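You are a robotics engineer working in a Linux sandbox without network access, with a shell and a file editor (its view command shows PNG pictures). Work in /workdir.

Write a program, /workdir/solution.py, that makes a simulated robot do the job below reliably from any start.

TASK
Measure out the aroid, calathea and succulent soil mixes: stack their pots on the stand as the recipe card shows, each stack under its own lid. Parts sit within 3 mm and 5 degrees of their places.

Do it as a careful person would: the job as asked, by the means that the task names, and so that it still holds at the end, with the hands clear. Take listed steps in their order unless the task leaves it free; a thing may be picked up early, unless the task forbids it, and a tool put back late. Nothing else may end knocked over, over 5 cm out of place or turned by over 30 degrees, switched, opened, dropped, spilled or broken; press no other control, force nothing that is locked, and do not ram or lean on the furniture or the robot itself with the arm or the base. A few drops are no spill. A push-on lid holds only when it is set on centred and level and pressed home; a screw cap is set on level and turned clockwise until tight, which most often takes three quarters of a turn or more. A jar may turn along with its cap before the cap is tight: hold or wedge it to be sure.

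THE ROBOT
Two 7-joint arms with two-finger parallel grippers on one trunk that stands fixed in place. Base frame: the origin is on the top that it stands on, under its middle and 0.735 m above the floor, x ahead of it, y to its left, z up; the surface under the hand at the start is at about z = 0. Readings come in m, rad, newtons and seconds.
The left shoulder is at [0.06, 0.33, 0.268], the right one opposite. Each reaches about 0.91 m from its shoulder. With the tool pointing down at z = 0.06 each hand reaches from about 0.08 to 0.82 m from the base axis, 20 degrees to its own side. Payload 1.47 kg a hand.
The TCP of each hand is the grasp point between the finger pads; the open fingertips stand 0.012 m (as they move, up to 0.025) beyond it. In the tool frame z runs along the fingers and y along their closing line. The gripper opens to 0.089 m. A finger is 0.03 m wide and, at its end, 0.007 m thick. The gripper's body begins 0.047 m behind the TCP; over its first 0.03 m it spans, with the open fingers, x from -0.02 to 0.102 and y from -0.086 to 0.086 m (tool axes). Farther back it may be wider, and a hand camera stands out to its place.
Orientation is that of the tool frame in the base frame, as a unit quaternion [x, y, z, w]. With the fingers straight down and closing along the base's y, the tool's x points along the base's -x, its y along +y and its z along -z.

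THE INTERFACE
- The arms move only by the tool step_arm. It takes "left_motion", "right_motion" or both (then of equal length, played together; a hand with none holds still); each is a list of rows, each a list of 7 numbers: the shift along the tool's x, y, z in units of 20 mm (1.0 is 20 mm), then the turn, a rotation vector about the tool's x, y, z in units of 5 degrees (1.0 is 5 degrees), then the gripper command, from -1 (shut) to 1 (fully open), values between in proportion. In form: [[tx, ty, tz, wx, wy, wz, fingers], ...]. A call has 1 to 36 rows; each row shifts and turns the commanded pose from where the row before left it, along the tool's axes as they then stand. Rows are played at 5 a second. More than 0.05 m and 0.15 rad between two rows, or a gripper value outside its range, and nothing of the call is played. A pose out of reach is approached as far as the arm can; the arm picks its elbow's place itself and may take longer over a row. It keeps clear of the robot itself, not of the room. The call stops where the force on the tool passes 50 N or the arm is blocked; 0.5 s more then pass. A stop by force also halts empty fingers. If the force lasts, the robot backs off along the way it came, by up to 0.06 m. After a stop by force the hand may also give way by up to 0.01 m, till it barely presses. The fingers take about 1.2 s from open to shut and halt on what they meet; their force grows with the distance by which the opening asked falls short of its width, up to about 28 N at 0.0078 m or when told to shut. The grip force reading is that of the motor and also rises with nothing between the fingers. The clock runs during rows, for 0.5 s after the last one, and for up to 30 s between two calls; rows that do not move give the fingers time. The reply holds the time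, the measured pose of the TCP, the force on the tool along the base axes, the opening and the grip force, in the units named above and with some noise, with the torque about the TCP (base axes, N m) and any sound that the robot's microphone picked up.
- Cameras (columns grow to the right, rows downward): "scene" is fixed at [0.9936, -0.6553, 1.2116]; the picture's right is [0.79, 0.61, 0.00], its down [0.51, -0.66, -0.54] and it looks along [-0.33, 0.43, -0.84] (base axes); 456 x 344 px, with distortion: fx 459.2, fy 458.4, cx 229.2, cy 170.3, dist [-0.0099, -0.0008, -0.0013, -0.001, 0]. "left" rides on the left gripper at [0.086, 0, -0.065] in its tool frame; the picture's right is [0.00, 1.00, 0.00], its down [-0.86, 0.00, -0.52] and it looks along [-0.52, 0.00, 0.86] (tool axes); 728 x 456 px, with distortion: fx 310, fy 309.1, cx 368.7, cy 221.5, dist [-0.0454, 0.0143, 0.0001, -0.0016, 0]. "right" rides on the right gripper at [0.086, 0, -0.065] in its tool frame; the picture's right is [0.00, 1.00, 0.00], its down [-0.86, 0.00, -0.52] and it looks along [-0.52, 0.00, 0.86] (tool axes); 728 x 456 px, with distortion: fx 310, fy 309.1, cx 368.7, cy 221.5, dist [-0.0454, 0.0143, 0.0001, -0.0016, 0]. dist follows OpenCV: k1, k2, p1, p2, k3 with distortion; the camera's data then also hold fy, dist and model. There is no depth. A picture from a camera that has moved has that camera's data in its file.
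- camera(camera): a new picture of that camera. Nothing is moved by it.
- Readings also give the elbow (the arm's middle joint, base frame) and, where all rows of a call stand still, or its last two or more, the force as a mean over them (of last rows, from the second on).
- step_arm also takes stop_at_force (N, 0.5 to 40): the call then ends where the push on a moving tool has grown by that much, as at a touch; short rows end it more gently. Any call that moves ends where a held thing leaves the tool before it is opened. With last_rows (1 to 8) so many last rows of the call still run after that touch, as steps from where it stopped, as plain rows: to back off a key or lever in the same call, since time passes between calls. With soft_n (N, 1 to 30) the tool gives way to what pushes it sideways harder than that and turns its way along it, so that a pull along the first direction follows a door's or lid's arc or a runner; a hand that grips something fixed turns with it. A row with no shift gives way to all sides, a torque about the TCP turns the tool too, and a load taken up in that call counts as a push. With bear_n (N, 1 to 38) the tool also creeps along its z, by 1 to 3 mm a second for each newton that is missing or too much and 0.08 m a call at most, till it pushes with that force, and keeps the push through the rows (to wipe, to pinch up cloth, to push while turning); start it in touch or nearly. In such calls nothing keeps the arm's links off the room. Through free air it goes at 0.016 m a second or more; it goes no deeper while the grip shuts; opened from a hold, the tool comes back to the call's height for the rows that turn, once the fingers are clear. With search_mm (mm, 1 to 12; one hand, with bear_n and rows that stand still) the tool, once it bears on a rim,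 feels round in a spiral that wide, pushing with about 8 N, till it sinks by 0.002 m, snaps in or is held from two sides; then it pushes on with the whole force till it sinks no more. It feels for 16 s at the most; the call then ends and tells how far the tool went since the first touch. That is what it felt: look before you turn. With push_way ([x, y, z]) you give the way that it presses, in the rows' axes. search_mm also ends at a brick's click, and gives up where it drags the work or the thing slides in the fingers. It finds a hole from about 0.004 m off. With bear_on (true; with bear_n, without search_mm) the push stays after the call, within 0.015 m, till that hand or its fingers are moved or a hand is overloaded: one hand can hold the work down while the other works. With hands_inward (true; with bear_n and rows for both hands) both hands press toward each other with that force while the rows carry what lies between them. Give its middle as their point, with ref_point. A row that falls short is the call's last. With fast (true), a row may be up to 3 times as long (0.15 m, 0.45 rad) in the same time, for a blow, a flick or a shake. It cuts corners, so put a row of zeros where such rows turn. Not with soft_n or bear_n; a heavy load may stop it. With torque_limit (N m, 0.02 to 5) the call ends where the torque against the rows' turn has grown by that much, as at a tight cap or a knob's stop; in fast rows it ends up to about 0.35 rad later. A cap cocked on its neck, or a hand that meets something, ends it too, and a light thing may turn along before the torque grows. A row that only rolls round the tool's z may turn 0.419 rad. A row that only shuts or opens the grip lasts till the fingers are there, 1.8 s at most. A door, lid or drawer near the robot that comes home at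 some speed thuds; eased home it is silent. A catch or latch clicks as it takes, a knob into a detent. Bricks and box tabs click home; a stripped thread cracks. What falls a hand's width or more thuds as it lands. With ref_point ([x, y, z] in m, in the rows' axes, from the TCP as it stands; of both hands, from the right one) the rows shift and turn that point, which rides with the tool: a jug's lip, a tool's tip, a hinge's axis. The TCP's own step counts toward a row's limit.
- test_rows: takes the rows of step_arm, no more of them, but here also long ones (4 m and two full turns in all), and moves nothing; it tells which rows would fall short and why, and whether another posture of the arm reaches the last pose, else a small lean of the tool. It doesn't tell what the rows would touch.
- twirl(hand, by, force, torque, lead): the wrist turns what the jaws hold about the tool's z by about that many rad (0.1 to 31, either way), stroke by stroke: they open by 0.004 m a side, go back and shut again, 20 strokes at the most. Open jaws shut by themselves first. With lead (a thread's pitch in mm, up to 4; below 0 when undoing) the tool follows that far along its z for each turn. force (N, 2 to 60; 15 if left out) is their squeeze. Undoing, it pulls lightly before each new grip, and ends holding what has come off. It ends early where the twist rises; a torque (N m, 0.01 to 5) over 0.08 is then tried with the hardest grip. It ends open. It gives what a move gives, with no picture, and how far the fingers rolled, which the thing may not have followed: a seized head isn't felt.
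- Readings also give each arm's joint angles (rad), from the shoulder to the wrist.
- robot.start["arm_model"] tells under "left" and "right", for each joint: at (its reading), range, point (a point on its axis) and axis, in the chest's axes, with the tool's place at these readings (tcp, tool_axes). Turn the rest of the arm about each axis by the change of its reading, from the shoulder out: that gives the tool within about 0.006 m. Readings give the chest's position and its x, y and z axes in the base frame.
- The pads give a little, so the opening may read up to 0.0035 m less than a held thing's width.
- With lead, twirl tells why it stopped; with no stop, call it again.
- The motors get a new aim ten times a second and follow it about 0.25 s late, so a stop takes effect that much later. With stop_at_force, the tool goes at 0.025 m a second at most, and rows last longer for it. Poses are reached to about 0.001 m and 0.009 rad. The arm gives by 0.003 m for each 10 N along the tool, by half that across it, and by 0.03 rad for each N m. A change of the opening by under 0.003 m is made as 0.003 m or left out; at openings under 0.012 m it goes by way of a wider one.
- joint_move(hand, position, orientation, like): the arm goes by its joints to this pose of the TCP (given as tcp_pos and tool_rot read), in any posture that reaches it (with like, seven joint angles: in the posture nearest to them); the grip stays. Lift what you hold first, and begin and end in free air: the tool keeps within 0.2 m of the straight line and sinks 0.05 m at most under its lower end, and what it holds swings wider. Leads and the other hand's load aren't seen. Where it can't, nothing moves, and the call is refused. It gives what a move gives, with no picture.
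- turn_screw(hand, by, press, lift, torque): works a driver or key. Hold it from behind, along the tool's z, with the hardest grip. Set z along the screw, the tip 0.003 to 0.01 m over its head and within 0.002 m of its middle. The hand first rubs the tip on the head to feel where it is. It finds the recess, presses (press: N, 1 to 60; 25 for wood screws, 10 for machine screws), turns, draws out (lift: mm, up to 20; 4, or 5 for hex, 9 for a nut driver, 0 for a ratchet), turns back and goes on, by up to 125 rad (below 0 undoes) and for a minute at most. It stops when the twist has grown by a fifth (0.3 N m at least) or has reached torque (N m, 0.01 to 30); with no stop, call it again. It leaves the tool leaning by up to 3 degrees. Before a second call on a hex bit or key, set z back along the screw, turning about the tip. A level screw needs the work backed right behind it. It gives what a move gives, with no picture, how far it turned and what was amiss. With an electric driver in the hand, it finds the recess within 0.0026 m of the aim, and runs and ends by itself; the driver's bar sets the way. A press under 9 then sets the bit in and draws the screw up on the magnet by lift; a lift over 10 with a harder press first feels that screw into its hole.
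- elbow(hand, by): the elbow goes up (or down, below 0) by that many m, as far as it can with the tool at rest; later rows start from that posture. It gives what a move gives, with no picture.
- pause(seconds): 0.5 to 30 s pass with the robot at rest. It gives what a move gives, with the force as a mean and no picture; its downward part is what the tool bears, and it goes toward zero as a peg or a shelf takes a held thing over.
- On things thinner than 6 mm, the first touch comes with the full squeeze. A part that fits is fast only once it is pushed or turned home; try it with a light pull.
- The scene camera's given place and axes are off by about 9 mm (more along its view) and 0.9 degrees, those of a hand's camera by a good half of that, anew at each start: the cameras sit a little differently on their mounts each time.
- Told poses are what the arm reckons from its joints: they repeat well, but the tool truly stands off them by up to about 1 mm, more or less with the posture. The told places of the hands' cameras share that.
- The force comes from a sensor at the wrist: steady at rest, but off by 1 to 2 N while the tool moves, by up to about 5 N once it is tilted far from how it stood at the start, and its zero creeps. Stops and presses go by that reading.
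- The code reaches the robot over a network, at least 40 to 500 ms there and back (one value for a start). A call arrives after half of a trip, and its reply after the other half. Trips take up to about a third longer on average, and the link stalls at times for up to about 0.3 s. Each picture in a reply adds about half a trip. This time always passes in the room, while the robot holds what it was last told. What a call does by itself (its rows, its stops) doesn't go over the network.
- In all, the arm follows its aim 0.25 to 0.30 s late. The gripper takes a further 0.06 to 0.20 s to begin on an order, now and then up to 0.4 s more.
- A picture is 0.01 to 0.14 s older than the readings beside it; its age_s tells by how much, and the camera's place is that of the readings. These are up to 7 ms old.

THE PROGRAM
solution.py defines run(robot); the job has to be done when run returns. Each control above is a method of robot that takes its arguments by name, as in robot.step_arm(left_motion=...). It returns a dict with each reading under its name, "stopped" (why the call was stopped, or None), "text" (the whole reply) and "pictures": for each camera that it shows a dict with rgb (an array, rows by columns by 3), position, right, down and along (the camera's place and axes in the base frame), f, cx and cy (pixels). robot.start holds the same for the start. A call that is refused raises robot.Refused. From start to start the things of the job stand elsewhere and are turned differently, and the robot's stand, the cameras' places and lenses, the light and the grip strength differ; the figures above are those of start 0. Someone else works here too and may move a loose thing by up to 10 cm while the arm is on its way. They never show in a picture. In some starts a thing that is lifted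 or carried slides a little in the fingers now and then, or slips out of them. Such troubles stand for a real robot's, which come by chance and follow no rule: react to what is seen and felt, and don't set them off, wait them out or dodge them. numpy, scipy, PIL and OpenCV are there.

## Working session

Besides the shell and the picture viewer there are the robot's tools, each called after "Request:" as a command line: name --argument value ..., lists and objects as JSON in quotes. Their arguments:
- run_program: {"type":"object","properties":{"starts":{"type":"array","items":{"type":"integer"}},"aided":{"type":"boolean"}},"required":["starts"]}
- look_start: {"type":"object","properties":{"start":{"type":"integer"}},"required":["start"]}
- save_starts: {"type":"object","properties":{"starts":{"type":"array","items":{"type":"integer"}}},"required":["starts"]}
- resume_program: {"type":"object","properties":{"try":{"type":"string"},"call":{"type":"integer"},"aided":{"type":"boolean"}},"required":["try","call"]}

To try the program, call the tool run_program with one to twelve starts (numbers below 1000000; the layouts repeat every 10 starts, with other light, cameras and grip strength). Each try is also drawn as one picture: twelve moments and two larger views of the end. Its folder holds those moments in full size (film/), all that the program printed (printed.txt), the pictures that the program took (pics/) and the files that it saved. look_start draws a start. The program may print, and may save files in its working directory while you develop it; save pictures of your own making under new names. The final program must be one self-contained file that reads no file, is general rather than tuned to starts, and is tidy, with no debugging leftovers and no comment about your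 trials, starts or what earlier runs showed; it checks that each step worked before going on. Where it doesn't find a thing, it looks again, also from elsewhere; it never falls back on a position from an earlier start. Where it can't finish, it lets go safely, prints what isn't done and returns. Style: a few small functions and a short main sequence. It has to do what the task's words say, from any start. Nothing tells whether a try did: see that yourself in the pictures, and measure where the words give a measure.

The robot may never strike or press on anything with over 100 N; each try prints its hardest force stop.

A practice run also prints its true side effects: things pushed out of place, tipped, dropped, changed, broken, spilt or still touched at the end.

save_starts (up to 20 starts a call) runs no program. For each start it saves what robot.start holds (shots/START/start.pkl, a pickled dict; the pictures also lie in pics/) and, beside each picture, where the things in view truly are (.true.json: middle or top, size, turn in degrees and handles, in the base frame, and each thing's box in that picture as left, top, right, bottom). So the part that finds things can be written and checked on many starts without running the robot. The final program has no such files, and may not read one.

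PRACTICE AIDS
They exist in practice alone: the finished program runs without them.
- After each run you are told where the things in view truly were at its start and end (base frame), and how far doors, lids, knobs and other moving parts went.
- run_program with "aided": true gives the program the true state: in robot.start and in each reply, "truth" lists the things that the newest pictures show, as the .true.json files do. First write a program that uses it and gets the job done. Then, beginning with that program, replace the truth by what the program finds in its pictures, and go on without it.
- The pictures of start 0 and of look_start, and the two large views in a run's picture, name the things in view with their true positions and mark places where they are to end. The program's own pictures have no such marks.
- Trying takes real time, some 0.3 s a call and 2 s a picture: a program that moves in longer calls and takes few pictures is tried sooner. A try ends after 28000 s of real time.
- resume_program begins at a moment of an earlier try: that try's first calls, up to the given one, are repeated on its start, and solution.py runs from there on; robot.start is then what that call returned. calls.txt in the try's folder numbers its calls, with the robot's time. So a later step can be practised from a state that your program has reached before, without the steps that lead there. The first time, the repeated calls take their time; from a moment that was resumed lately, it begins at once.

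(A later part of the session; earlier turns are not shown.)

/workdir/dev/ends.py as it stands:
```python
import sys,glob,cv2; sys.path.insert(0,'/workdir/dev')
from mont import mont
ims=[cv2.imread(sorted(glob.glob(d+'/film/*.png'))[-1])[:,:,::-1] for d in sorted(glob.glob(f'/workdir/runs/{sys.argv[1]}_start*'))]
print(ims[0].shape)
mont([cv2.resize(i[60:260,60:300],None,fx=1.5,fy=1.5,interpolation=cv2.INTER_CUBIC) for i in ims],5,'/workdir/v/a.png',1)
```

```bash
cd /workdir && sleep 2; sed -n 760,1100p solution.py
```

```text
    view, thing = arm.look(), arm.in_room(near)
    ray, across = unit(thing.top - view.place), arm.tool[:, 1]
    shifts = [3 * ray, np.cross(ray, across), 0.5 * across]
    same = fit([view], thing, shifts)
    slid = fit([view], thing, shifts, [1.5 * across], reach=(4, 14, 1, 8))
    return arm.in_hand(slid if slid.score > 1.15 * same.score else same)


def approach(arm, table, thing, pose):
    """Brings the open fingers over thing, turned as in pose, and tells where exactly it is."""
    above = look_over(arm, table, max(thing.top, thing.foot, key=lambda end: end[2]), arm.side * pose[3])
    found = refit([above], thing)
    over = at_least(grasp_pose(found, *pose[3:]), found.heights[1] + 0.035)
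    beside = look_from(arm, table, over)
    found = refit([above, beside], found)
    if found.tilt == 0:
        found = fit([above], found, LEVEL)
    if fit([beside], found, LEVEL).score < SEEN:
        raise Setback(f"the {thing.name} was no longer in its place")
    arm.settle(at_least(grasp_pose(found, *pose[3:]), over[2]), 0.001)
    return found


def pick(arm, table, thing):
    """Takes thing into the fingers."""
    pose, room = best_grasp(arm, table, thing)
    if room < -0.004:
        raise Setback(f"there was no room to grip the {thing.name}")
    found = approach(arm, table, thing, pose)
    if arm.feel(grasp_pose(found, *pose[3:]), 0.005, 5):
        raise Setback(f"a finger met something beside the {thing.name}")
    arm.fingers(0)
    table.loose.remove(thing)
    if not abs(arm.opening - 2 * RADIUS) < 0.004:
        raise Setback(f"the {thing.name} was not gripped")
    held = arm.in_hand(found)
    arm.held = replace(held, top=held.top * [1, 0, 1], axis=unit(held.axis * [1, 0, 1]))    # the fingers centre it


def check_grip(arm):
    """Takes a first look at the held thing."""
    arm.seen = see_held(arm, arm.held)
    if arm.seen.score < SEEN:
        raise Setback(f"the {arm.held.name} was gripped badly")
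    if np.linalg.norm(arm.seen.foot - arm.held.foot) > 0.003:
        arm.held = arm.seen


def sits_well(arm):
    """Whether the held thing stands upright and far enough out of the fingers to be stacked."""
    return abs(arm.held.axis[0]) < 0.07 and arm.held.foot[2] > GRASP_HEIGHT - 0.0035


def check_held(arm):
    """Follows a slide of the held thing in the fingers; tells whether it still sits well."""
    seen = see_held(arm, arm.seen)
    if seen.score < SEEN:
        raise Setback(f"the {arm.held.name} was not in the fingers as it should be")
    slid, ray = seen.foot - arm.seen.foot, unit(seen.top - CAMERA_AT)
    if abs(np.cross(slid, ray)[1]) > 0.0008 or np.linalg.norm(slid) > 0.0025:
        arm.held = replace(arm.held, top=arm.held.top + (seen.top - arm.seen.top) * [1, 0, 1],
                           axis=unit(arm.held.axis + seen.axis - arm.seen.axis))
        arm.seen = seen
    return sits_well(arm)


def let_go(arm):
    """Opens the fingers and rises clear of what they held."""
    arm.held = None
    arm.fingers(RELEASE_OPENING)
    arm.move(lifted(arm.pose, 0.05))


def free_spot(arm, table):
    """The nearest spot of the mat with room to set the held thing down."""
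    spots = table.spots(arm, MAT_Z)
    if arm.slant() > STEEP:
        spots = spots[(spots[:, 0] > FRONT_X) & (arm.side * spots[:, 1] > 0.2)]
    room = table.room(arm, np.array([arm.pose_for(spot + 0.01 * UP) for spot in spots]))
    return spots[np.argmax(np.minimum(room, 0.03) - 0.02 * apart(spots, arm.tcp))]


def set_down(arm, table):
    """Stands the held thing upright on the mat; where it meets something unseen, it tries another spot."""
    for _ in range(4):
        spot = free_spot(arm, table)
        over = arm.pose_for(spot + 0.045 * UP)
        travel(arm, table, np.r_[at_least(over, CARRY_Z)[:4], 0], CARRY_STRIDE)
        arm.move(over)
        arm.feel(arm.pose_for(spot - 0.012 * UP), 0.002, 3)
        if arm.in_room(arm.held).heights[0] < MAT_Z + 0.012:
            break
        table.loose.append(Thing(False, spot + POT_HEIGHT * UP, UP))
    table.loose.append(replace(arm.held, top=spot + arm.held.height * UP, axis=UP))
    arm.errand = None
    let_go(arm)


def make_room(arm, table, thing):
    """Where the fingers would not fit around thing, sets its nearest neighbour aside."""
    near = [other for other in table.loose if other is not thing and apart(other.middle, thing.middle) < 0.08]
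    if near and best_grasp(arm, table, thing)[1] < 0.001:
        pick(arm, table, min(near, key=lambda other: apart(other.middle, thing.middle)))
        set_down(arm, table)


def safest_way(arm, table, thing, mix):
    """The risk and the two points of the way to a stack that leads least over other things."""
    front = np.r_[FRONT_X, arm.side * max(arm.side * table.rings[mix, 1], -0.14), 0.025]
    vias, risk = table.spots(arm, front[2]), 0
    for end in (np.r_[thing.top[:2], front[2]], front):
        gaps = table.gaps(np.linspace(end, vias, 25), thing)
        risk += apart(vias, end) * (0.03 + np.clip((RADIUS + 0.01 - gaps) / 0.01, 0, 1).mean(0))
    return risk.min(), [vias[risk.argmin()], front]


def carry(arm, table, way):
    for x, y, _ in way:
        travel(arm, table, np.array([x, y, CARRY_Z, arm.side * 180, 0]), CARRY_STRIDE)


def insert(arm, table, mix):
    """Lowers the held thing into its seat, trying places around it where it lands on the rim.

    Tells whether it is in; it is not if it has slid too far in the fingers."""
    arm.errand, seat = (mix, arm.held), table.seat(arm, mix)
    over = arm.pose_for(seat + (FOOT + 0.016) * UP)
    arm.move(at_least(arm.pose, over[2]), over, stride=CARRY_STRIDE)
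    for offset in np.r_[[[0, 0, 0]], 0.0012 * circle(6), 0.0024 * circle(10)]:
        if not check_held(arm):
            return False
        arm.settle(arm.pose_for(seat + offset + (FOOT + 0.003) * UP))
        if not arm.feel(arm.pose_for(seat + offset - 0.012 * UP), 0.001, 3):
            del table.stacks[mix][-1:]
            raise Setback(f"the part that belongs under the {arm.held.name} was gone")
        if arm.in_room(arm.held).foot[2] < seat[2] + 0.0035:
            return True
        arm.move(lifted(arm.pose, 0.005))
    raise Setback(f"the {arm.held.name} did not go into its seat")


def check_stack(arm, table):
    """Looks whether the part that the arm brought sits on its stack; if it sits askew, takes it off again."""
    mix, thing = arm.errand
    seat = table.seat(arm, mix)
    expected = replace(thing, top=seat + thing.height * UP, axis=UP)
    views = [look_over(arm, table, expected.top)]
    views.append(look_from(arm, table, np.r_[expected.top + 0.055 * UP, arm.side * 180, 0]))
    seated = fit(views[:1], expected, LEVEL, reach=(3, 3))
    upright = fit(views, seated, np.eye(3))
    free = fit_free(views, fit(views, expected, 1.5 * np.eye(3), reach=(8, 8, 6)))
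    in_place = apart(seated.top, seat) < 0.004 and abs(upright.top[2] - expected.top[2]) < 0.005
    if in_place and upright.score > max(0.24, 0.8 * free.score):
        table.stacks[mix].append(replace(seated, top=seated.top - arm.rings[mix] + table.rings[mix]))
        arm.errand = None
    elif free.score > 0.25 and free.top[2] > expected.top[2] - 0.005:
        table.loose.append(free)
        pick(arm, table, free)
        set_down(arm, table)
    else:
        arm.errand = None
        raise Setback(f"the {thing.name} was not on its stack")


# ---------------------------------------------------------------- the job

def survey(arms, table, attempt):
    """Finds the stand and reads the card, unless that is done, and finds the loose parts."""
    views = []
    for arm in arms:
        park(arm, table)
    for arm in arms:
        wide = overview(arm, table, attempt)
        if arm.rings is None:
            find_stand(arm, table, wide, attempt)
        if table.recipe is None:
            find_recipe(arm, table)
        park(arm, table)
        views += wide
    table.loose = []
    table.loose = find_things(table, views)
    name_things(views, [thing for thing in table.loose if thing.on_mat], [name for *_, name in table.missing()])


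def arm_for(arms, thing):
    return arms[0] if thing.top[1] > 0 else arms[1]


def stand_up(arms, table):
    """Where a part is lacking and something has fallen, turns that toward upright for the next survey."""
    fallen = next((thing for thing in table.loose if not thing.on_mat), None)
    if fallen and sum(thing.name in LOOKS for thing in table.loose) < len(table.missing()):
        arm = arm_for(arms, fallen)
        make_room(arm, table, fallen)
        pick(arm, table, fallen)
        set_down(arm, table)
        raise Setback("a part had fallen over")


def next_part(arms, table):
    """Of the parts whose turn it is, the one with the safest way: its arm, itself, its mix and that way."""
    missing, choices = table.missing(), []
    for turn, mix, name in missing:
        for thing in table.loose:
            if turn == missing[0][0] and thing.name == name:
                arm = arm_for(arms, thing)
                risk, way = safest_way(arm, table, thing, mix)
                choices.append((risk, (arm, thing, mix, way)))
    if not choices:
        raise Setback(f"no {missing[0][2]} was found")
    return min(choices, key=lambda choice: choice[0])[1]


def add_part(arms, table):
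    """Puts the next part on its stack; one that sits badly in the fingers is set down to be taken anew."""
    arm, thing, mix, way = next_part(arms, table)
    make_room(arm, table, thing)
    pick(arm, table, thing)
    check_grip(arm)
    if sits_well(arm):
        carry(arm, table, way)
    if check_held(arm) and insert(arm, table, mix):
        let_go(arm)
        check_stack(arm, table)
    else:
        set_down(arm, table)
    park(arm, table)


def review(arm, table):
    """Looks once more whether every stack stands under its lid."""
    for stack in table.stacks:
        if fit([look_over(arm, table, stack[-1].top)], stack[-1], LEVEL, reach=(3, 3)).score < 0.35:
            stack.pop()
    park(arm, table)
    if table.missing():
        raise Setback("a stack had come apart")


def build(arms, table, attempt):
    """Surveys the table and stacks all that is still missing."""
    survey(arms, table, attempt)
    stand_up(arms, table)
    for _ in range(len(table.missing()) + 8):
        if not table.missing():
            return review(arms[0], table)
        add_part(arms, table)
    raise Setback("the parts kept sitting badly in the fingers")


def back_off(arm, table):
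    """Sets down what is still held, and takes the open hand out of the way."""
    if arm.width < RELEASE_OPENING:
        if arm.grips() and arm.held and arm.tcp[2] > 0.05:
            set_down(arm, table)
        else:
            let_go(arm)
    if arm.errand:
        check_stack(arm, table)
    park(arm, table)


def give_up(arm):
    """Lowers what is still held until it rests on something, and lets go."""
    if arm.width < RELEASE_OPENING:
        arm.feel(np.r_[arm.tcp[:2], MAT_Z + 0.028, arm.pose[3:]], 0.002, 3)
        let_go(arm)


def works(step, *arguments):
    """Does a step; tells whether it went without a setback."""
    try:
        step(*arguments)
    except Setback as setback:
        print(f"Setback: {setback}.")
        return False
    return True


def run(robot):
    arms, table = [Arm(robot, "left"), Arm(robot, "right")], Table()
    for arm in arms:
        works(arm.rest)
    for attempt in range(ATTEMPTS):
        if works(build, arms, table, attempt):
            print("The three stacks stand under their lids.")
            return
        if not all(any(works(back_off, arm, table) for _ in range(4)) for arm in arms):
            break
    for arm in arms:
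        works(give_up, arm)
    print(f"Not done: {table.describe_missing()}.")
```

Request:
run_program --starts '[120,121,122,123,124,125,126,127,128,129,134,137]'

```text
start 120: the program ran to its end; ended at 1654 s after 790 calls; force stops 0; side effects: none; picture: runs/020_start120/film.png
truly, at the start (base frame, m): coco coir pot middle [0.566, -0.177, 0.027], turned -103.0 degrees; orchid bark pot middle [0.529, 0.101, 0.027], turned -161.0 degrees; perlite pot middle [0.556, 0.446, 0.027], turned -2.0 degrees; orchid bark pot middle [0.561, -0.421, 0.027], turned 147.0 degrees; charcoal pot middle [0.624, 0.124, 0.027], turned -23.0 degrees; aroid lid middle [0.438, 0.31, 0.019], turned -87.0 degrees; coco coir pot middle [0.474, -0.215, 0.027], turned -104.0 degrees; coco coir pot middle [0.392, 0.424, 0.027], turned -96.0 degrees; orchid bark pot middle [0.343, -0.315, 0.027], turned -92.0 degrees; coco coir pot middle [0.474, 0.196, 0.027], turned 177.0 degrees; perlite pot middle [0.636, 0.042, 0.027], turned -20.0 degrees; calathea lid middle [0.566, 0.201, 0.019], turned 178.0 degrees; grit pot middle [0.358, 0.212, 0.027], turned -92.0 degrees; coco coir pot middle [0.32, 0.289, 0.025], turned 104.0 degrees; grit pot middle [0.538, -0.039, 0.027], turned 153.0 degrees; perlite pot middle [0.388, -0.19, 0.027], turned -59.0 degrees
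truly, at the end (base frame, m): coco coir pot middle [0.402, -0.077, 0.051], turned -103.0 degrees; orchid bark pot middle [0.402, -0.077, 0.081], turned -161.0 degrees; perlite pot middle [0.402, 0.107, 0.141], turned -2.0 degrees; orchid bark pot middle [0.402, 0.014, 0.111], turned 147.0 degrees; charcoal pot middle [0.402, -0.077, 0.171], turned -23.0 degrees; aroid lid middle [0.402, -0.077, 0.193], turned -87.0 degrees; coco coir pot middle [0.402, 0.015, 0.051], turned -134.0 degrees; coco coir pot middle [0.402, 0.015, 0.081], turned -96.0 degrees; orchid bark pot middle [0.402, -0.077, 0.141], turned -92.0 degrees; coco coir pot middle [0.401, 0.107, 0.081], turned 133.0 degrees; perlite pot middle [0.403, -0.077, 0.111], turned 37.0 degrees; calathea lid middle [0.402, 0.015, 0.193], turned 178.0 degrees; grit pot middle [0.401, 0.107, 0.111], turned 178.0 degrees; coco coir pot middle [0.402, 0.015, 0.141], turned 106.0 degrees; grit pot middle [0.401, 0.107, 0.051], turned 158.0 degrees; perlite pot middle [0.401, 0.015, 0.171], turned -10.0 degrees
Setback: there was no room to grip the part.
Setback: stopped in row 8 (right hand): the held thing left the tool; the commanded pose is now the measured one.
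Setback: there was no room to grip the part.
Setback: stopped in row 8 (left hand): the held thing left the tool; the commanded pose is now the measured one.
Setback: stopped in row 5 (left hand): the held thing left the tool; the commanded pose is now the measured one.
Setback: the perlite was not on its stack.
Setback: the perlite was no longer in its place.
The three stacks stand under their lids.

start 121: the program ran to its end; ended at 950 s after 508 calls; force stops 0; side effects: none; picture: runs/020_start121/film.png
truly, at the start (base frame, m): coco coir pot middle [0.527, -0.18, 0.027], turned -11.0 degrees; orchid bark pot middle [0.377, 0.321, 0.027], turned 36.0 degrees; perlite pot middle [0.508, 0.438, 0.027], turned -36.0 degrees; orchid bark pot middle [0.623, -0.275, 0.027], turned 24.0 degrees; charcoal pot middle [0.527, 0.086, 0.027], turned -12.0 degrees; aroid lid middle [0.36, 0.414, 0.019], turned -129.0 degrees; coco coir pot middle [0.537, -0.282, 0.027], turned 9.0 degrees; coco coir pot middle [0.62, 0.213, 0.027], turned 167.0 degrees; orchid bark pot middle [0.596, -0.384, 0.027], turned 91.0 degrees; coco coir pot middle [0.495, 0.319, 0.027], turned 90.0 degrees; perlite pot middle [0.56, -0.107, 0.027], turned 89.0 degrees; calathea lid middle [0.634, -0.052, 0.019], turned -18.0 degrees; grit pot middle [0.633, 0.395, 0.027], turned 35.0 degrees; coco coir pot middle [0.633, 0.086, 0.027], turned -2.0 degrees; grit pot middle [0.382, -0.238, 0.027], turned -14.0 degrees; perlite pot middle [0.384, -0.381, 0.027], turned -139.0 degrees
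truly, at the end (base frame, m): coco coir pot middle [0.402, 0.107, 0.081], turned -41.0 degrees; orchid bark pot middle [0.402, -0.078, 0.081], turned 36.0 degrees; perlite pot middle [0.402, 0.106, 0.141], turned -36.0 degrees; orchid bark pot middle [0.402, 0.015, 0.111], turned 23.0 degrees; charcoal pot middle [0.402, -0.078, 0.171], turned -12.0 degrees; aroid lid middle [0.402, -0.079, 0.193], turned -129.0 degrees; coco coir pot middle [0.401, 0.015, 0.141], turned 9.0 degrees; coco coir pot middle [0.402, -0.078, 0.051], turned 167.0 degrees; orchid bark pot middle [0.402, -0.078, 0.141], turned 91.0 degrees; coco coir pot middle [0.402, 0.014, 0.081], turned 90.0 degrees; perlite pot middle [0.402, -0.078, 0.111], turned 89.0 degrees; calathea lid middle [0.401, 0.015, 0.193], turned -18.0 degrees; grit pot middle [0.401, 0.107, 0.051], turned 35.0 degrees; coco coir pot middle [0.402, 0.014, 0.051], turned -2.0 degrees; grit pot middle [0.402, 0.107, 0.111], turned -14.0 degrees; perlite pot middle [0.401, 0.016, 0.171], turned -139.0 degrees
The three stacks stand under their lids.

start 122: the program ran to its end; ended at 997 s after 558 calls; force stops 0; side effects: none; picture: runs/020_start122/film.png
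truly, at the start (base frame, m): coco coir pot middle [0.527, -0.181, 0.027], turned 136.0 degrees; orchid bark pot middle [0.466, 0.247, 0.027], turned -91.0 degrees; perlite pot middle [0.437, 0.356, 0.027], turned -129.0 degrees; orchid bark pot middle [0.482, -0.264, 0.027], turned -64.0 degrees; charcoal pot middle [0.635, 0.023, 0.027], turned 142.0 degrees; aroid lid middle [0.594, 0.409, 0.019], turned -2.0 degrees; coco coir pot middle [0.352, -0.367, 0.027], turned -20.0 degrees; coco coir pot middle [0.335, 0.354, 0.027], turned -79.0 degrees; orchid bark pot middle [0.388, -0.28, 0.027], turned -146.0 degrees; coco coir pot middle [0.482, 0.464, 0.025], turned 37.0 degrees; perlite pot middle [0.478, -0.361, 0.027], turned -9.0 degrees; calathea lid middle [0.534, 0.039, 0.019], turned 104.0 degrees; grit pot middle [0.542, 0.328, 0.027], turned 123.0 degrees; coco coir pot middle [0.539, 0.128, 0.027], turned 76.0 degrees; grit pot middle [0.514, -0.077, 0.027], turned -55.0 degrees; perlite pot middle [0.388, -0.19, 0.027], turned -59.0 degrees
truly, at the end (base frame, m): coco coir pot middle [0.402, 0.015, 0.051], turned 121.0 degrees; orchid bark pot middle [0.402, -0.077, 0.141], turned -91.0 degrees; perlite pot middle [0.402, 0.107, 0.141], turned -132.0 degrees; orchid bark pot middle [0.402, -0.077, 0.081], turned -108.0 degrees; charcoal pot middle [0.402, -0.077, 0.171], turned 142.0 degrees; aroid lid middle [0.402, -0.076, 0.193], turned -3.0 degrees; coco coir pot middle [0.402, 0.015, 0.081], turned -35.0 degrees; coco coir pot middle [0.402, 0.015, 0.141], turned -80.0 degrees; orchid bark pot middle [0.402, 0.015, 0.111], turned 169.0 degrees; coco coir pot middle [0.402, 0.107, 0.081], turned -48.0 degrees; perlite pot middle [0.403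, 0.015, 0.171], turned -9.0 degrees; calathea lid middle [0.402, 0.014, 0.193], turned 104.0 degrees; grit pot middle [0.402, 0.107, 0.051], turned 123.0 degrees; coco coir pot middle [0.402, -0.077, 0.051], turned 121.0 degrees; grit pot middle [0.402, 0.107, 0.111], turned -55.0 degrees; perlite pot middle [0.402, -0.077, 0.111], turned 16.0 degrees
Setback: the perlite was no longer in its place.
The three stacks stand under their lids.

start 123: the program ran to its end; ended at 1232 s after 634 calls; force stops 0; side effects: none; picture: runs/020_start123/film.png
truly, at the start (base frame, m): coco coir pot middle [0.635, -0.254, 0.027], turned 180.0 degrees; orchid bark pot middle [0.49, 0.261, 0.027], turned -30.0 degrees; perlite pot middle [0.633, 0.311, 0.027], turned 13.0 degrees; orchid bark pot middle [0.539, -0.274, 0.027], turned -95.0 degrees; charcoal pot middle [0.629, 0.08, 0.027], turned 104.0 degrees; aroid lid middle [0.503, 0.42, 0.019], turned 17.0 degrees; coco coir pot middle [0.342, -0.368, 0.027], turned 7.0 degrees; coco coir pot middle [0.357, 0.322, 0.027], turned 90.0 degrees; orchid bark pot middle [0.374, -0.203, 0.027], turned -12.0 degrees; coco coir pot middle [0.389, 0.22, 0.027], turned -109.0 degrees; perlite pot middle [0.477, -0.174, 0.027], turned -128.0 degrees; calathea lid middle [0.527, 0.115, 0.019], turned 65.0 degrees; grit pot middle [0.616, 0.401, 0.027], turned 22.0 degrees; coco coir pot middle [0.59, 0.229, 0.027], turned -170.0 degrees; grit pot middle [0.598, -0.386, 0.027], turned -163.0 degrees; perlite pot middle [0.57, -0.109, 0.027], turned 87.0 degrees
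truly, at the end (base frame, m): coco coir pot middle [0.401, 0.015, 0.051], turned 179.0 degrees; orchid bark pot middle [0.402, -0.076, 0.081], turned -30.0 degrees; perlite pot middle [0.402, 0.015, 0.171], turned 12.0 degrees; orchid bark pot middle [0.402, 0.015, 0.111], turned -95.0 degrees; charcoal pot middle [0.402, -0.077, 0.171], turned 104.0 degrees; aroid lid middle [0.402, -0.077, 0.193], turned 11.0 degrees; coco coir pot middle [0.402, 0.015, 0.141], turned 7.0 degrees; coco coir pot middle [0.402, 0.015, 0.081], turned 97.0 degrees; orchid bark pot middle [0.402, -0.077, 0.141], turned 48.0 degrees; coco coir pot middle [0.401, 0.107, 0.081], turned 176.0 degrees; perlite pot middle [0.401, 0.107, 0.141], turned -84.0 degrees; calathea lid middle [0.403, 0.015, 0.193], turned 63.0 degrees; grit pot middle [0.401, 0.108, 0.051], turned 64.0 degrees; coco coir pot middle [0.401, -0.077, 0.051], turned 175.0 degrees; grit pot middle [0.401, 0.107, 0.111], turned -163.0 degrees; perlite pot middle [0.402, -0.077, 0.111], turned 87.0 degrees
Setback: stopped in row 5 (left hand): the held thing left the tool; the commanded pose is now the measured one.
Setback: the perlite was no longer in its place.
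The three stacks stand under their lids.

start 124: the program ran to its end; ended at 947 s after 531 calls; force stops 0; side effects: none; picture: runs/020_start124/film.png
truly, at the start (base frame, m): coco coir pot middle [0.625, 0.037, 0.027], turned 111.0 degrees; orchid bark pot middle [0.484, 0.27, 0.027], turned 127.0 degrees; perlite pot middle [0.493, 0.395, 0.027], turned -56.0 degrees; orchid bark pot middle [0.616, -0.216, 0.027], turned 16.0 degrees; charcoal pot middle [0.627, 0.259, 0.027], turned -122.0 degrees; aroid lid middle [0.618, 0.354, 0.019], turned 150.0 degrees; coco coir pot middle [0.55, -0.361, 0.027], turned -10.0 degrees; coco coir pot middle [0.313, 0.341, 0.023], turned 31.0 degrees; orchid bark pot middle [0.315, -0.235, 0.024], turned 139.0 degrees; coco coir pot middle [0.369, 0.468, 0.027], turned 25.0 degrees; perlite pot middle [0.476, -0.18, 0.027], turned 156.0 degrees; calathea lid middle [0.505, 0.03, 0.019], turned -95.0 degrees; grit pot middle [0.585, 0.435, 0.027], turned 11.0 degrees; coco coir pot middle [0.388, 0.256, 0.027], turned -52.0 degrees; grit pot middle [0.636, -0.051, 0.027], turned 33.0 degrees; perlite pot middle [0.5, -0.268, 0.027], turned 159.0 degrees
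truly, at the end (base frame, m): coco coir pot middle [0.402, -0.027, 0.051], turned 156.0 degrees; orchid bark pot middle [0.4, 0.064, 0.111], turned 97.0 degrees; perlite pot middle [0.402, 0.156, 0.141], turned -56.0 degrees; orchid bark pot middle [0.402, -0.027, 0.081], turned 16.0 degrees; charcoal pot middle [0.402, -0.028, 0.171], turned -122.0 degrees; aroid lid middle [0.402, -0.028, 0.193], turned 151.0 degrees; coco coir pot middle [0.402, 0.157, 0.081], turned -10.0 degrees; coco coir pot middle [0.401, 0.065, 0.051], turned 47.0 degrees; orchid bark pot middle [0.402, -0.027, 0.141], turned 140.0 degrees; coco coir pot middle [0.401, 0.064, 0.081], turned 25.0 degrees; perlite pot middle [0.402, -0.027, 0.111], turned -174.0 degrees; calathea lid middle [0.401, 0.064, 0.193], turned -95.0 degrees; grit pot middle [0.402, 0.156, 0.111], turned 42.0 degrees; coco coir pot middle [0.4, 0.064, 0.141], turned -142.0 degrees; grit pot middle [0.402, 0.157, 0.051], turned 33.0 degrees; perlite pot middle [0.401, 0.064, 0.171], turned 160.0 degrees
The three stacks stand under their lids.

start 125: the program ran to its end; ended at 1087 s after 602 calls; force stops 0; side effects: none; picture: runs/020_start125/film.png
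truly, at the start (base frame, m): coco coir pot middle [0.435, -0.291, 0.027], turned -151.0 degrees; orchid bark pot middle [0.611, 0.083, 0.027], turned -167.0 degrees; perlite pot middle [0.555, 0.305, 0.027], turned 80.0 degrees; orchid bark pot middle [0.617, -0.248, 0.027], turned -12.0 degrees; charcoal pot middle [0.513, 0.092, 0.027], turned -141.0 degrees; aroid lid middle [0.45, 0.442, 0.019], turned -137.0 degrees; coco coir pot middle [0.339, -0.368, 0.027], turned 88.0 degrees; coco coir pot middle [0.338, 0.307, 0.027], turned 140.0 degrees; orchid bark pot middle [0.569, -0.368, 0.027], turned -129.0 degrees; coco coir pot middle [0.389, 0.22, 0.027], turned -109.0 degrees; perlite pot middle [0.483, -0.19, 0.027], turned -72.0 degrees; calathea lid middle [0.555, -0.004, 0.019], turned -168.0 degrees; grit pot middle [0.593, 0.392, 0.027], turned -78.0 degrees; coco coir pot middle [0.449, 0.341, 0.027], turned -50.0 degrees; grit pot middle [0.576, -0.129, 0.027], turned -64.0 degrees; perlite pot middle [0.318, -0.281, 0.024], turned -30.0 degrees
truly, at the end (base frame, m): coco coir pot middle [0.402, -0.077, 0.051], turned -151.0 degrees; orchid bark pot middle [0.402, -0.077, 0.081], turned -168.0 degrees; perlite pot middle [0.401, 0.108, 0.141], turned 80.0 degrees; orchid bark pot middle [0.401, 0.016, 0.111], turned -11.0 degrees; charcoal pot middle [0.401, -0.077, 0.171], turned -141.0 degrees; aroid lid middle [0.402, -0.077, 0.193], turned -137.0 degrees; coco coir pot middle [0.401, 0.016, 0.141], turned 133.0 degrees; coco coir pot middle [0.401, 0.016, 0.081], turned 139.0 degrees; orchid bark pot middle [0.402, -0.077, 0.141], turned -124.0 degrees; coco coir pot middle [0.401, 0.108, 0.081], turned 168.0 degrees; perlite pot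 middle [0.402, -0.077, 0.111], turned -42.0 degrees; calathea lid middle [0.402, 0.017, 0.193], turned -168.0 degrees; grit pot middle [0.401, 0.107, 0.051], turned -93.0 degrees; coco coir pot middle [0.401, 0.016, 0.051], turned -50.0 degrees; grit pot middle [0.401, 0.108, 0.111], turned -63.0 degrees; perlite pot middle [0.401, 0.017, 0.171], turned -27.0 degrees
Setback: stopped in row 10 (right hand): the held thing left the tool; the commanded pose is now the measured one.
The three stacks stand under their lids.

start 126: the program ran to its end; ended at 1145 s after 570 calls; force stops 0; side effects: none; picture: runs/020_start126/film.png
truly, at the start (base frame, m): coco coir pot middle [0.342, -0.197, 0.027], turned 82.0 degrees; orchid bark pot middle [0.358, 0.31, 0.027], turned -106.0 degrees; perlite pot middle [0.588, 0.532, 0.027], turned 65.0 degrees; orchid bark pot middle [0.439, -0.279, 0.027], turned 9.0 degrees; charcoal pot middle [0.635, 0.197, 0.027], turned -80.0 degrees; aroid lid middle [0.569, 0.4, 0.019], turned -15.0 degrees; coco coir pot middle [0.549, -0.206, 0.027], turned -158.0 degrees; coco coir pot middle [0.551, 0.237, 0.027], turned -15.0 degrees; orchid bark pot middle [0.344, -0.277, 0.027], turned -16.0 degrees; coco coir pot middle [0.381, 0.392, 0.027], turned 178.0 degrees; perlite pot middle [0.63, -0.179, 0.027], turned 68.0 degrees; calathea lid middle [0.531, 0.16, 0.019], turned 6.0 degrees; grit pot middle [0.481, 0.413, 0.027], turned -22.0 degrees; coco coir pot middle [0.629, 0.321, 0.027], turned 17.0 degrees; grit pot middle [0.521, 0.029, 0.027], turned -15.0 degrees; perlite pot middle [0.388, -0.09, 0.027], turned -59.0 degrees
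truly, at the end (base frame, m): coco coir pot middle [0.401, 0.023, 0.051], turned 127.0 degrees; orchid bark pot middle [0.403, 0.023, 0.141], turned 164.0 degrees; perlite pot middle [0.402, 0.206, 0.141], turned 64.0 degrees; orchid bark pot middle [0.402, 0.023, 0.081], turned 10.0 degrees; charcoal pot middle [0.402, 0.023, 0.171], turned -80.0 degrees; aroid lid middle [0.402, 0.023, 0.193], turned -15.0 degrees; coco coir pot middle [0.402, 0.114, 0.051], turned -157.0 degrees; coco coir pot middle [0.402, 0.207, 0.081], turned 60.0 degrees; orchid bark pot middle [0.403, 0.115, 0.111], turned -16.0 degrees; coco coir pot middle [0.403, 0.115, 0.141], turned 134.0 degrees; perlite pot middle [0.403, 0.023, 0.111], turned 68.0 degrees; calathea lid middle [0.402, 0.115, 0.193], turned 6.0 degrees; grit pot middle [0.402, 0.207, 0.051], turned -23.0 degrees; coco coir pot middle [0.402, 0.114, 0.081], turned 18.0 degrees; grit pot middle [0.402, 0.206, 0.111], turned -15.0 degrees; perlite pot middle [0.403, 0.115, 0.171], turned 16.0 degrees
The three stacks stand under their lids.

start 127: the program ran to its end; ended at 2027 s after 1021 calls; force stops 0; side effects: none; picture: runs/020_start127/film.png
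truly, at the start (base frame, m): coco coir pot middle [0.578, -0.29, 0.027], turned 90.0 degrees; orchid bark pot middle [0.355, 0.121, 0.027], turned -36.0 degrees; perlite pot middle [0.484, 0.21, 0.027], turned 164.0 degrees; orchid bark pot middle [0.606, -0.43, 0.027], turned -70.0 degrees; charcoal pot middle [0.624, 0.006, 0.027], turned 82.0 degrees; aroid lid middle [0.531, 0.296, 0.019], turned 177.0 degrees; coco coir pot middle [0.614, -0.17, 0.027], turned 97.0 degrees; coco coir pot middle [0.487, 0.124, 0.027], turned -81.0 degrees; orchid bark pot middle [0.33, -0.4, 0.027], turned 170.0 degrees; coco coir pot middle [0.411, 0.296, 0.027], turned 9.0 degrees; perlite pot middle [0.477, -0.381, 0.027], turned -9.0 degrees; calathea lid middle [0.598, -0.085, 0.019], turned -69.0 degrees; grit pot middle [0.622, 0.269, 0.027], turned 77.0 degrees; coco coir pot middle [0.588, 0.165, 0.027], turned 110.0 degrees; grit pot middle [0.507, -0.195, 0.027], turned -77.0 degrees; perlite pot middle [0.363, -0.282, 0.027], turned 117.0 degrees
truly, at the end (base frame, m): coco coir pot middle [0.402, -0.177, 0.051], turned 90.0 degrees; orchid bark pot middle [0.403, -0.086, 0.111], turned -111.0 degrees; perlite pot middle [0.401, 0.006, 0.141], turned 163.0 degrees; orchid bark pot middle [0.401, -0.177, 0.081], turned -71.0 degrees; charcoal pot middle [0.402, -0.177, 0.171], turned 82.0 degrees; aroid lid middle [0.401, -0.178, 0.193], turned 177.0 degrees; coco coir pot middle [0.402, -0.085, 0.051], turned 127.0 degrees; coco coir pot middle [0.401, 0.006, 0.081], turned -23.0 degrees; orchid bark pot middle [0.402, -0.177, 0.141], turned 170.0 degrees; coco coir pot middle [0.403, -0.085, 0.141], turned 9.0 degrees; perlite pot middle [0.402, -0.177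, 0.111], turned -9.0 degrees; calathea lid middle [0.405, -0.085, 0.193], turned -63.0 degrees; grit pot middle [0.401, 0.006, 0.111], turned 77.0 degrees; coco coir pot middle [0.402, -0.086, 0.081], turned 109.0 degrees; grit pot middle [0.401, 0.007, 0.051], turned -77.0 degrees; perlite pot middle [0.404, -0.085, 0.171], turned -153.0 degrees
Setback: the coir was no longer in its place.
Setback: the parts kept sitting badly in the fingers.
Setback: the parts kept sitting badly in the fingers.
The three stacks stand under their lids.

start 128: the program ran to its end; ended at 999 s after 521 calls; force stops 0; side effects: none; picture: runs/020_start128/film.png
truly, at the start (base frame, m): coco coir pot middle [0.635, -0.201, 0.027], turned 0.0 degrees; orchid bark pot middle [0.599, 0.022, 0.027], turned 169.0 degrees; perlite pot middle [0.56, 0.317, 0.027], turned -160.0 degrees; orchid bark pot middle [0.579, -0.421, 0.027], turned -163.0 degrees; charcoal pot middle [0.366, 0.387, 0.027], turned -42.0 degrees; aroid lid middle [0.496, 0.403, 0.019], turned -22.0 degrees; coco coir pot middle [0.483, -0.28, 0.027], turned 140.0 degrees; coco coir pot middle [0.33, 0.302, 0.027], turned -98.0 degrees; orchid bark pot middle [0.427, -0.413, 0.027], turned -95.0 degrees; coco coir pot middle [0.389, 0.22, 0.027], turned -109.0 degrees; perlite pot middle [0.512, 0.032, 0.027], turned 109.0 degrees; calathea lid middle [0.374, -0.169, 0.019], turned -85.0 degrees; grit pot middle [0.584, 0.409, 0.027], turned -157.0 degrees; coco coir pot middle [0.574, 0.156, 0.027], turned -34.0 degrees; grit pot middle [0.615, -0.07, 0.027], turned -36.0 degrees; perlite pot middle [0.528, -0.09, 0.027], turned 113.0 degrees
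truly, at the end (base frame, m): coco coir pot middle [0.403, 0.015, 0.141], turned 0.0 degrees; orchid bark pot middle [0.401, -0.077, 0.081], turned -161.0 degrees; perlite pot middle [0.403, 0.015, 0.171], turned -160.0 degrees; orchid bark pot middle [0.402, -0.077, 0.141], turned -163.0 degrees; charcoal pot middle [0.401, -0.077, 0.171], turned -43.0 degrees; aroid lid middle [0.401, -0.077, 0.193], turned -23.0 degrees; coco coir pot middle [0.401, -0.077, 0.051], turned 140.0 degrees; coco coir pot middle [0.402, 0.015, 0.081], turned -128.0 degrees; orchid bark pot middle [0.403, 0.015, 0.111], turned -95.0 degrees; coco coir pot middle [0.402, 0.107, 0.081], turned 161.0 degrees; perlite pot middle [0.402, 0.107, 0.141], turned 109.0 degrees; calathea lid middle [0.403, 0.015, 0.193], turned -9.0 degrees; grit pot middle [0.402, 0.107, 0.051], turned 173.0 degrees; coco coir pot middle [0.402, 0.015, 0.051], turned -35.0 degrees; grit pot middle [0.402, 0.107, 0.111], turned -37.0 degrees; perlite pot middle [0.402, -0.077, 0.111], turned 113.0 degrees
The three stacks stand under their lids.

start 129: the program ran to its end; ended at 932 s after 513 calls; force stops 0; side effects: none; picture: runs/020_start129/film.png
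truly, at the start (base frame, m): coco coir pot middle [0.637, -0.066, 0.027], turned -14.0 degrees; orchid bark pot middle [0.504, 0.264, 0.027], turned -124.0 degrees; perlite pot middle [0.356, 0.407, 0.027], turned 166.0 degrees; orchid bark pot middle [0.601, -0.377, 0.027], turned -39.0 degrees; charcoal pot middle [0.613, 0.108, 0.027], turned 147.0 degrees; aroid lid middle [0.556, 0.465, 0.016], turned -56.0 degrees; coco coir pot middle [0.433, -0.412, 0.027], turned -95.0 degrees; coco coir pot middle [0.457, 0.398, 0.027], turned -178.0 degrees; orchid bark pot middle [0.368, -0.316, 0.027], turned -48.0 degrees; coco coir pot middle [0.364, 0.312, 0.027], turned 156.0 degrees; perlite pot middle [0.503, -0.287, 0.027], turned -62.0 degrees; calathea lid middle [0.55, -0.02, 0.019], turned 135.0 degrees; grit pot middle [0.593, 0.372, 0.027], turned -56.0 degrees; coco coir pot middle [0.597, 0.284, 0.027], turned -130.0 degrees; grit pot middle [0.513, -0.169, 0.027], turned -89.0 degrees; perlite pot middle [0.422, -0.183, 0.027], turned 36.0 degrees
truly, at the end (base frame, m): coco coir pot middle [0.402, -0.077, 0.051], turned -14.0 degrees; orchid bark pot middle [0.401, 0.015, 0.111], turned -124.0 degrees; perlite pot middle [0.401, 0.107, 0.141], turned 166.0 degrees; orchid bark pot middle [0.402, -0.077, 0.081], turned -39.0 degrees; charcoal pot middle [0.402, -0.077, 0.171], turned 147.0 degrees; aroid lid middle [0.402, -0.077, 0.193], turned -146.0 degrees; coco coir pot middle [0.401, 0.015, 0.141], turned -96.0 degrees; coco coir pot middle [0.402, 0.107, 0.081], turned -178.0 degrees; orchid bark pot middle [0.402, -0.077, 0.141], turned -48.0 degrees; coco coir pot middle [0.401, 0.015, 0.081], turned -159.0 degrees; perlite pot middle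 [0.402, -0.077, 0.111], turned -62.0 degrees; calathea lid middle [0.401, 0.014, 0.193], turned 136.0 degrees; grit pot middle [0.402, 0.107, 0.051], turned -56.0 degrees; coco coir pot middle [0.401, 0.015, 0.051], turned 170.0 degrees; grit pot middle [0.402, 0.107, 0.111], turned -89.0 degrees; perlite pot middle [0.401, 0.015, 0.171], turned 126.0 degrees
The three stacks stand under their lids.

start 134: the program ran to its end; ended at 1242 s after 596 calls; force stops 0; side effects: none; picture: runs/020_start134/film.png
truly, at the start (base frame, m): coco coir pot middle [0.625, 0.037, 0.027], turned 111.0 degrees; orchid bark pot middle [0.484, 0.27, 0.027], turned 127.0 degrees; perlite pot middle [0.493, 0.395, 0.027], turned -56.0 degrees; orchid bark pot middle [0.616, -0.216, 0.027], turned 16.0 degrees; charcoal pot middle [0.627, 0.259, 0.027], turned -122.0 degrees; aroid lid middle [0.618, 0.354, 0.019], turned 150.0 degrees; coco coir pot middle [0.55, -0.361, 0.027], turned -10.0 degrees; coco coir pot middle [0.313, 0.341, 0.023], turned 31.0 degrees; orchid bark pot middle [0.315, -0.235, 0.024], turned 139.0 degrees; coco coir pot middle [0.369, 0.468, 0.027], turned 25.0 degrees; perlite pot middle [0.476, -0.18, 0.027], turned 156.0 degrees; calathea lid middle [0.505, 0.03, 0.019], turned -95.0 degrees; grit pot middle [0.585, 0.435, 0.027], turned 11.0 degrees; coco coir pot middle [0.388, 0.256, 0.027], turned -52.0 degrees; grit pot middle [0.636, -0.051, 0.027], turned 33.0 degrees; perlite pot middle [0.5, -0.268, 0.027], turned 159.0 degrees
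truly, at the end (base frame, m): coco coir pot middle [0.401, -0.027, 0.051], turned 156.0 degrees; orchid bark pot middle [0.401, 0.065, 0.111], turned 98.0 degrees; perlite pot middle [0.402, 0.157, 0.141], turned -55.0 degrees; orchid bark pot middle [0.401, -0.027, 0.081], turned 16.0 degrees; charcoal pot middle [0.402, -0.027, 0.171], turned -122.0 degrees; aroid lid middle [0.402, -0.027, 0.193], turned 151.0 degrees; coco coir pot middle [0.402, 0.157, 0.081], turned -10.0 degrees; coco coir pot middle [0.402, 0.065, 0.051], turned 44.0 degrees; orchid bark pot middle [0.402, -0.027, 0.141], turned 140.0 degrees; coco coir pot middle [0.402, 0.065, 0.141], turned 25.0 degrees; perlite pot middle [0.402, -0.027, 0.111], turned -173.0 degrees; calathea lid middle [0.402, 0.065, 0.193], turned -99.0 degrees; grit pot middle [0.402, 0.157, 0.111], turned 41.0 degrees; coco coir pot middle [0.402, 0.065, 0.081], turned -143.0 degrees; grit pot middle [0.402, 0.157, 0.051], turned 32.0 degrees; perlite pot middle [0.402, 0.065, 0.171], turned 159.0 degrees
The three stacks stand under their lids.

start 137: the program ran to its end; ended at 1028 s after 616 calls; force stops 0; side effects: none; picture: runs/020_start137/film.png
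truly, at the start (base frame, m): coco coir pot middle [0.578, -0.29, 0.027], turned 90.0 degrees; orchid bark pot middle [0.355, 0.121, 0.027], turned -36.0 degrees; perlite pot middle [0.484, 0.21, 0.027], turned 164.0 degrees; orchid bark pot middle [0.606, -0.43, 0.027], turned -70.0 degrees; charcoal pot middle [0.624, 0.006, 0.027], turned 82.0 degrees; aroid lid middle [0.531, 0.296, 0.019], turned 177.0 degrees; coco coir pot middle [0.614, -0.17, 0.027], turned 97.0 degrees; coco coir pot middle [0.487, 0.124, 0.027], turned -81.0 degrees; orchid bark pot middle [0.33, -0.4, 0.027], turned 170.0 degrees; coco coir pot middle [0.411, 0.296, 0.027], turned 9.0 degrees; perlite pot middle [0.477, -0.381, 0.027], turned -9.0 degrees; calathea lid middle [0.598, -0.085, 0.019], turned -69.0 degrees; grit pot middle [0.622, 0.269, 0.027], turned 77.0 degrees; coco coir pot middle [0.588, 0.165, 0.027], turned 110.0 degrees; grit pot middle [0.507, -0.195, 0.027], turned -77.0 degrees; perlite pot middle [0.363, -0.282, 0.027], turned 117.0 degrees
truly, at the end (base frame, m): coco coir pot middle [0.401, -0.177, 0.051], turned 90.0 degrees; orchid bark pot middle [0.401, -0.086, 0.111], turned -111.0 degrees; perlite pot middle [0.4, 0.007, 0.141], turned 164.0 degrees; orchid bark pot middle [0.402, -0.177, 0.081], turned -69.0 degrees; charcoal pot middle [0.402, -0.177, 0.171], turned 78.0 degrees; aroid lid middle [0.401, -0.177, 0.193], turned 177.0 degrees; coco coir pot middle [0.401, -0.085, 0.051], turned 128.0 degrees; coco coir pot middle [0.4, 0.007, 0.081], turned -141.0 degrees; orchid bark pot middle [0.401, -0.177, 0.141], turned 171.0 degrees; coco coir pot middle [0.402, -0.085, 0.141], turned 10.0 degrees; perlite pot middle [0.401, -0.177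, 0.111], turned -10.0 degrees; calathea lid middle [0.402, -0.085, 0.193], turned -68.0 degrees; grit pot middle [0.401, 0.007, 0.111], turned 77.0 degrees; coco coir pot middle [0.401, -0.086, 0.081], turned 110.0 degrees; grit pot middle [0.401, 0.007, 0.051], turned -77.0 degrees; perlite pot middle [0.402, -0.085, 0.171], turned -153.0 degrees
Setback: stopped in row 9 (left hand): the held thing left the tool; the commanded pose is now the measured one.
Setback: the succulent was no longer in its place.
The three stacks stand under their lids.
```

```bash
cd /workdir && ls runs/020_start127 && ls runs/020_start127/pics | wc -l && head -30 runs/020_start127/calls.txt && python3 dev/ends.py 020; cat src/z_dev.py; ls dev
```

```text
calls.txt
film
film.png
pics
printed.txt
solution.py
592
1 3.8 s joint_move
2 7.4 s joint_move
3 9.4 s step_arm
4 10.4 s joint_move
5 12.4 s step_arm
6 13.4 s joint_move
7 15.4 s step_arm
8 16.4 s joint_move
9 18.8 s step_arm
10 19.1 s camera
11 23.2 s step_arm
12 23.5 s camera
13 26.8 s step_arm
14 27.1 s camera
15 31.2 s step_arm
16 31.4 s camera
17 36.0 s step_arm
18 36.2 s camera
19 39.5 s step_arm
20 39.8 s camera
21 44.3 s step_arm
22 44.6 s camera
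23 47.9 s step_arm
24 48.2 s camera
25 51.8 s step_arm
26 52.0 s camera
27 54.6 s step_arm
28 54.8 s camera
29 57.4 s step_arm
30 57.6 s camera
(400, 640, 3)


# ================= development only
import pickle as _pk, time as _tm, traceback as _tb
np.set_printoptions(precision=1, suppress=True, linewidth=200)
_LOG, _SH, _ST = open("log.txt", "w"), [], {"t": 0, "calls": 0, "j1": {}}
def _log(*a): print("%4d %5.0f" % (_ST["calls"], _ST["t"]), *a, file=_LOG, flush=True)
def _d(t): return "%s top%s tilt%.0f s%.2f" % (t.name, t.top * 1000, t.tilt, t.score)
def _h(t): return "foot%s pitch%.1f s%.2f" % (t.foot * 1000, np.degrees(np.arcsin(t.axis[0])), t.score)
_note = Arm.note
def note(self, reply):
    _note(self, reply); _ST["t"] = reply.get("time_s", 0); self.reply = reply
    e = reply[self.hand + "_elbow"]; v = np.array([self.joints[0], -self.joints[0], e[0], -abs(e[1]), e[2]])
    _ST["j1"][self.hand] = np.minimum(_ST["j1"].get(self.hand, v), v)
    if reply.get("truth"): _ST["truth"] = reply["truth"]
    if "sound" in reply.get("text", "") or "thud" in reply.get("text", ""): _log("SOUND", [l for l in reply["text"].splitlines() if "sound" in l or "thud" in l])
    if "text" in reply and _ST["t"]: _ST["calls"] += 1
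    if reply.get("stopped") and "as was asked" not in reply["stopped"]: _log("STOP", self.hand, reply["stopped"][:110], self.tcp * 1000, self.opening)
Arm.note = note
def look(self):
    o = self.robot.camera(camera=self.hand); p = o["pictures"][self.hand]; _ST["calls"] += 1
    import sys
    f, tags = sys._getframe(1), []
    while f and len(tags) < 6: tags.append(f.f_code.co_name); f = f.f_back
    _SH.append(dict({k: v for k, v in p.items() if k != "rgb"}, jpg=cv2.imencode(".png", p["rgb"], [cv2.IMWRITE_PNG_COMPRESSION, 1])[1], hand=self.hand, tag=[t for t in tags if t not in ("w", "<listcomp>")],
                    truth=o.get("truth"), tcp=self.tcp, rot=self.tool, opening=self.opening, mount=self.mount, call=_ST["calls"], j=self.joints,
                    held=self.held and self.in_room(self.held).__dict__))
    if self.held and o.get("truth"):
        m = self.in_room(self.held).middle; t = min(o["truth"], key=lambda t: np.linalg.norm(t["centre"] - m))
        _log("      truth-held", self.tool.T @ (t["centre"] - m) * 1000, "tilt", t["tilt"])
    return View(p, self.tcp, self.tool, self.opening, self.mount)
Arm.look = look
_feel = Arm.feel
def feel(self, goal, stride, force):
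    r = _feel(self, goal, stride, force)
    if r or self.held: _log("   feel", r, "tcp-goal", (self.tcp - goal[:3]) * 1000, "F", np.array(self.reply[self.hand + "_force"]), "foot z %.1f" % (self.in_room(self.held).foot[2] * 1000) if self.held else "")
    return r
Arm.feel = feel
def _wrap(name, before=None, after=None):
    f = globals()[name]
    def w(*a, **k):
        if before: _log(name, before(*a))
        try: r = f(*a, **k)
        except Setback as e:
            _log("SETBACK in", name, e, "pic", len(_SH)); raise
        if after: _log("  ", name, "->", after(r, *a))
        return r
    globals()[name] = w
_wrap("find_stand", None, lambda r, arm, t, *a: (arm.hand, arm.mount * 1000, arm.rings.ravel() * 1000))
_wrap("find_recipe", None, lambda r, arm, t: (t.recipe, t.card * 1000))
_wrap("survey", None, lambda r, arms, t, *a: "pic %d\n" % len(_SH) + "\n".join("        " + _d(t) for t in t.loose))
_wrap("pick", lambda arm, t, th: "%s %s pic %d" % (arm.hand, _d(th), len(_SH)), lambda r, arm, *a: "yaw %.0f op %.1f j1 %.2f held %s" % (arm.pose[3], arm.opening * 1000, arm.joints[0], _h(arm.held)))
_wrap("refit", None, lambda r, *a: _d(r))
_wrap("see_held", None, lambda r, *a: _h(r))
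_wrap("set_down", lambda arm, t: arm.hand)
_wrap("insert", lambda arm, t, mix: t.seat(arm, mix) * 1000, lambda r, *a: r)
_wrap("carry", lambda arm, t, way: np.array(way)[:, :2].ravel() * 1000)
def _cs(r, arm, t):
    mix = _ST["mix"]
    return "n=%d " % len(t.stacks[mix]) + (t.stacks[mix] and "%s off %s" % (_d(t.stacks[mix][-1]), (t.stacks[mix][-1].top - t.rings[mix])[:2] * 1000) or "")
_wrap("check_stack", lambda arm, t: _ST.update(mix=arm.errand[0]) or arm.errand[0], _cs)
_run = run
def run(robot):
    try: _run(robot)
    except Exception:
        _log(_tb.format_exc()); print(_tb.format_exc()[-600:])
    _log("END j1min,-j1max,elbow x,-y,z", {k: (v * 100).round() for k, v in _ST["j1"].items()}, "cpu %.0f" % _tm.process_time()); _pk.dump(_SH, open("shots.pkl", "wb"))
b1.py
b10.py
b2.py
b3.py
b4.py
b5.py
b6.py
b7.py
b7_013_start70.pkl
b7_013_start75.pkl
b8.py
b9.py
base.py
base2.py
build.sh
c_010_start40.pkl
c_010_start41.pkl
c_010_start42.pkl
c_010_start43.pkl
c_010_start44.pkl
c_010_start45.pkl
cal.pkl
cal0.pkl
cands.py
cstat.py
e2.py
e3.py
e4.py
e5.py
e6.py
el.pkl
el.py
ends.py
feat.pkl
g1.pkl
g1.py
g1.txt
g2.pkl
g2.py
g3.py
kin.py
load.py
mont.py
route.py
summ.sh
t1.py
t10.py
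t11.py
t12.py
t2.py
t3.py
t4.py
t5.py
t6.py
t7.py
t8.py
t9.py
u1.py
u2.py
u3.py
u4.py
v1.py
vis0.py
x_drop.py
x_fall.py
x_slip.py
```

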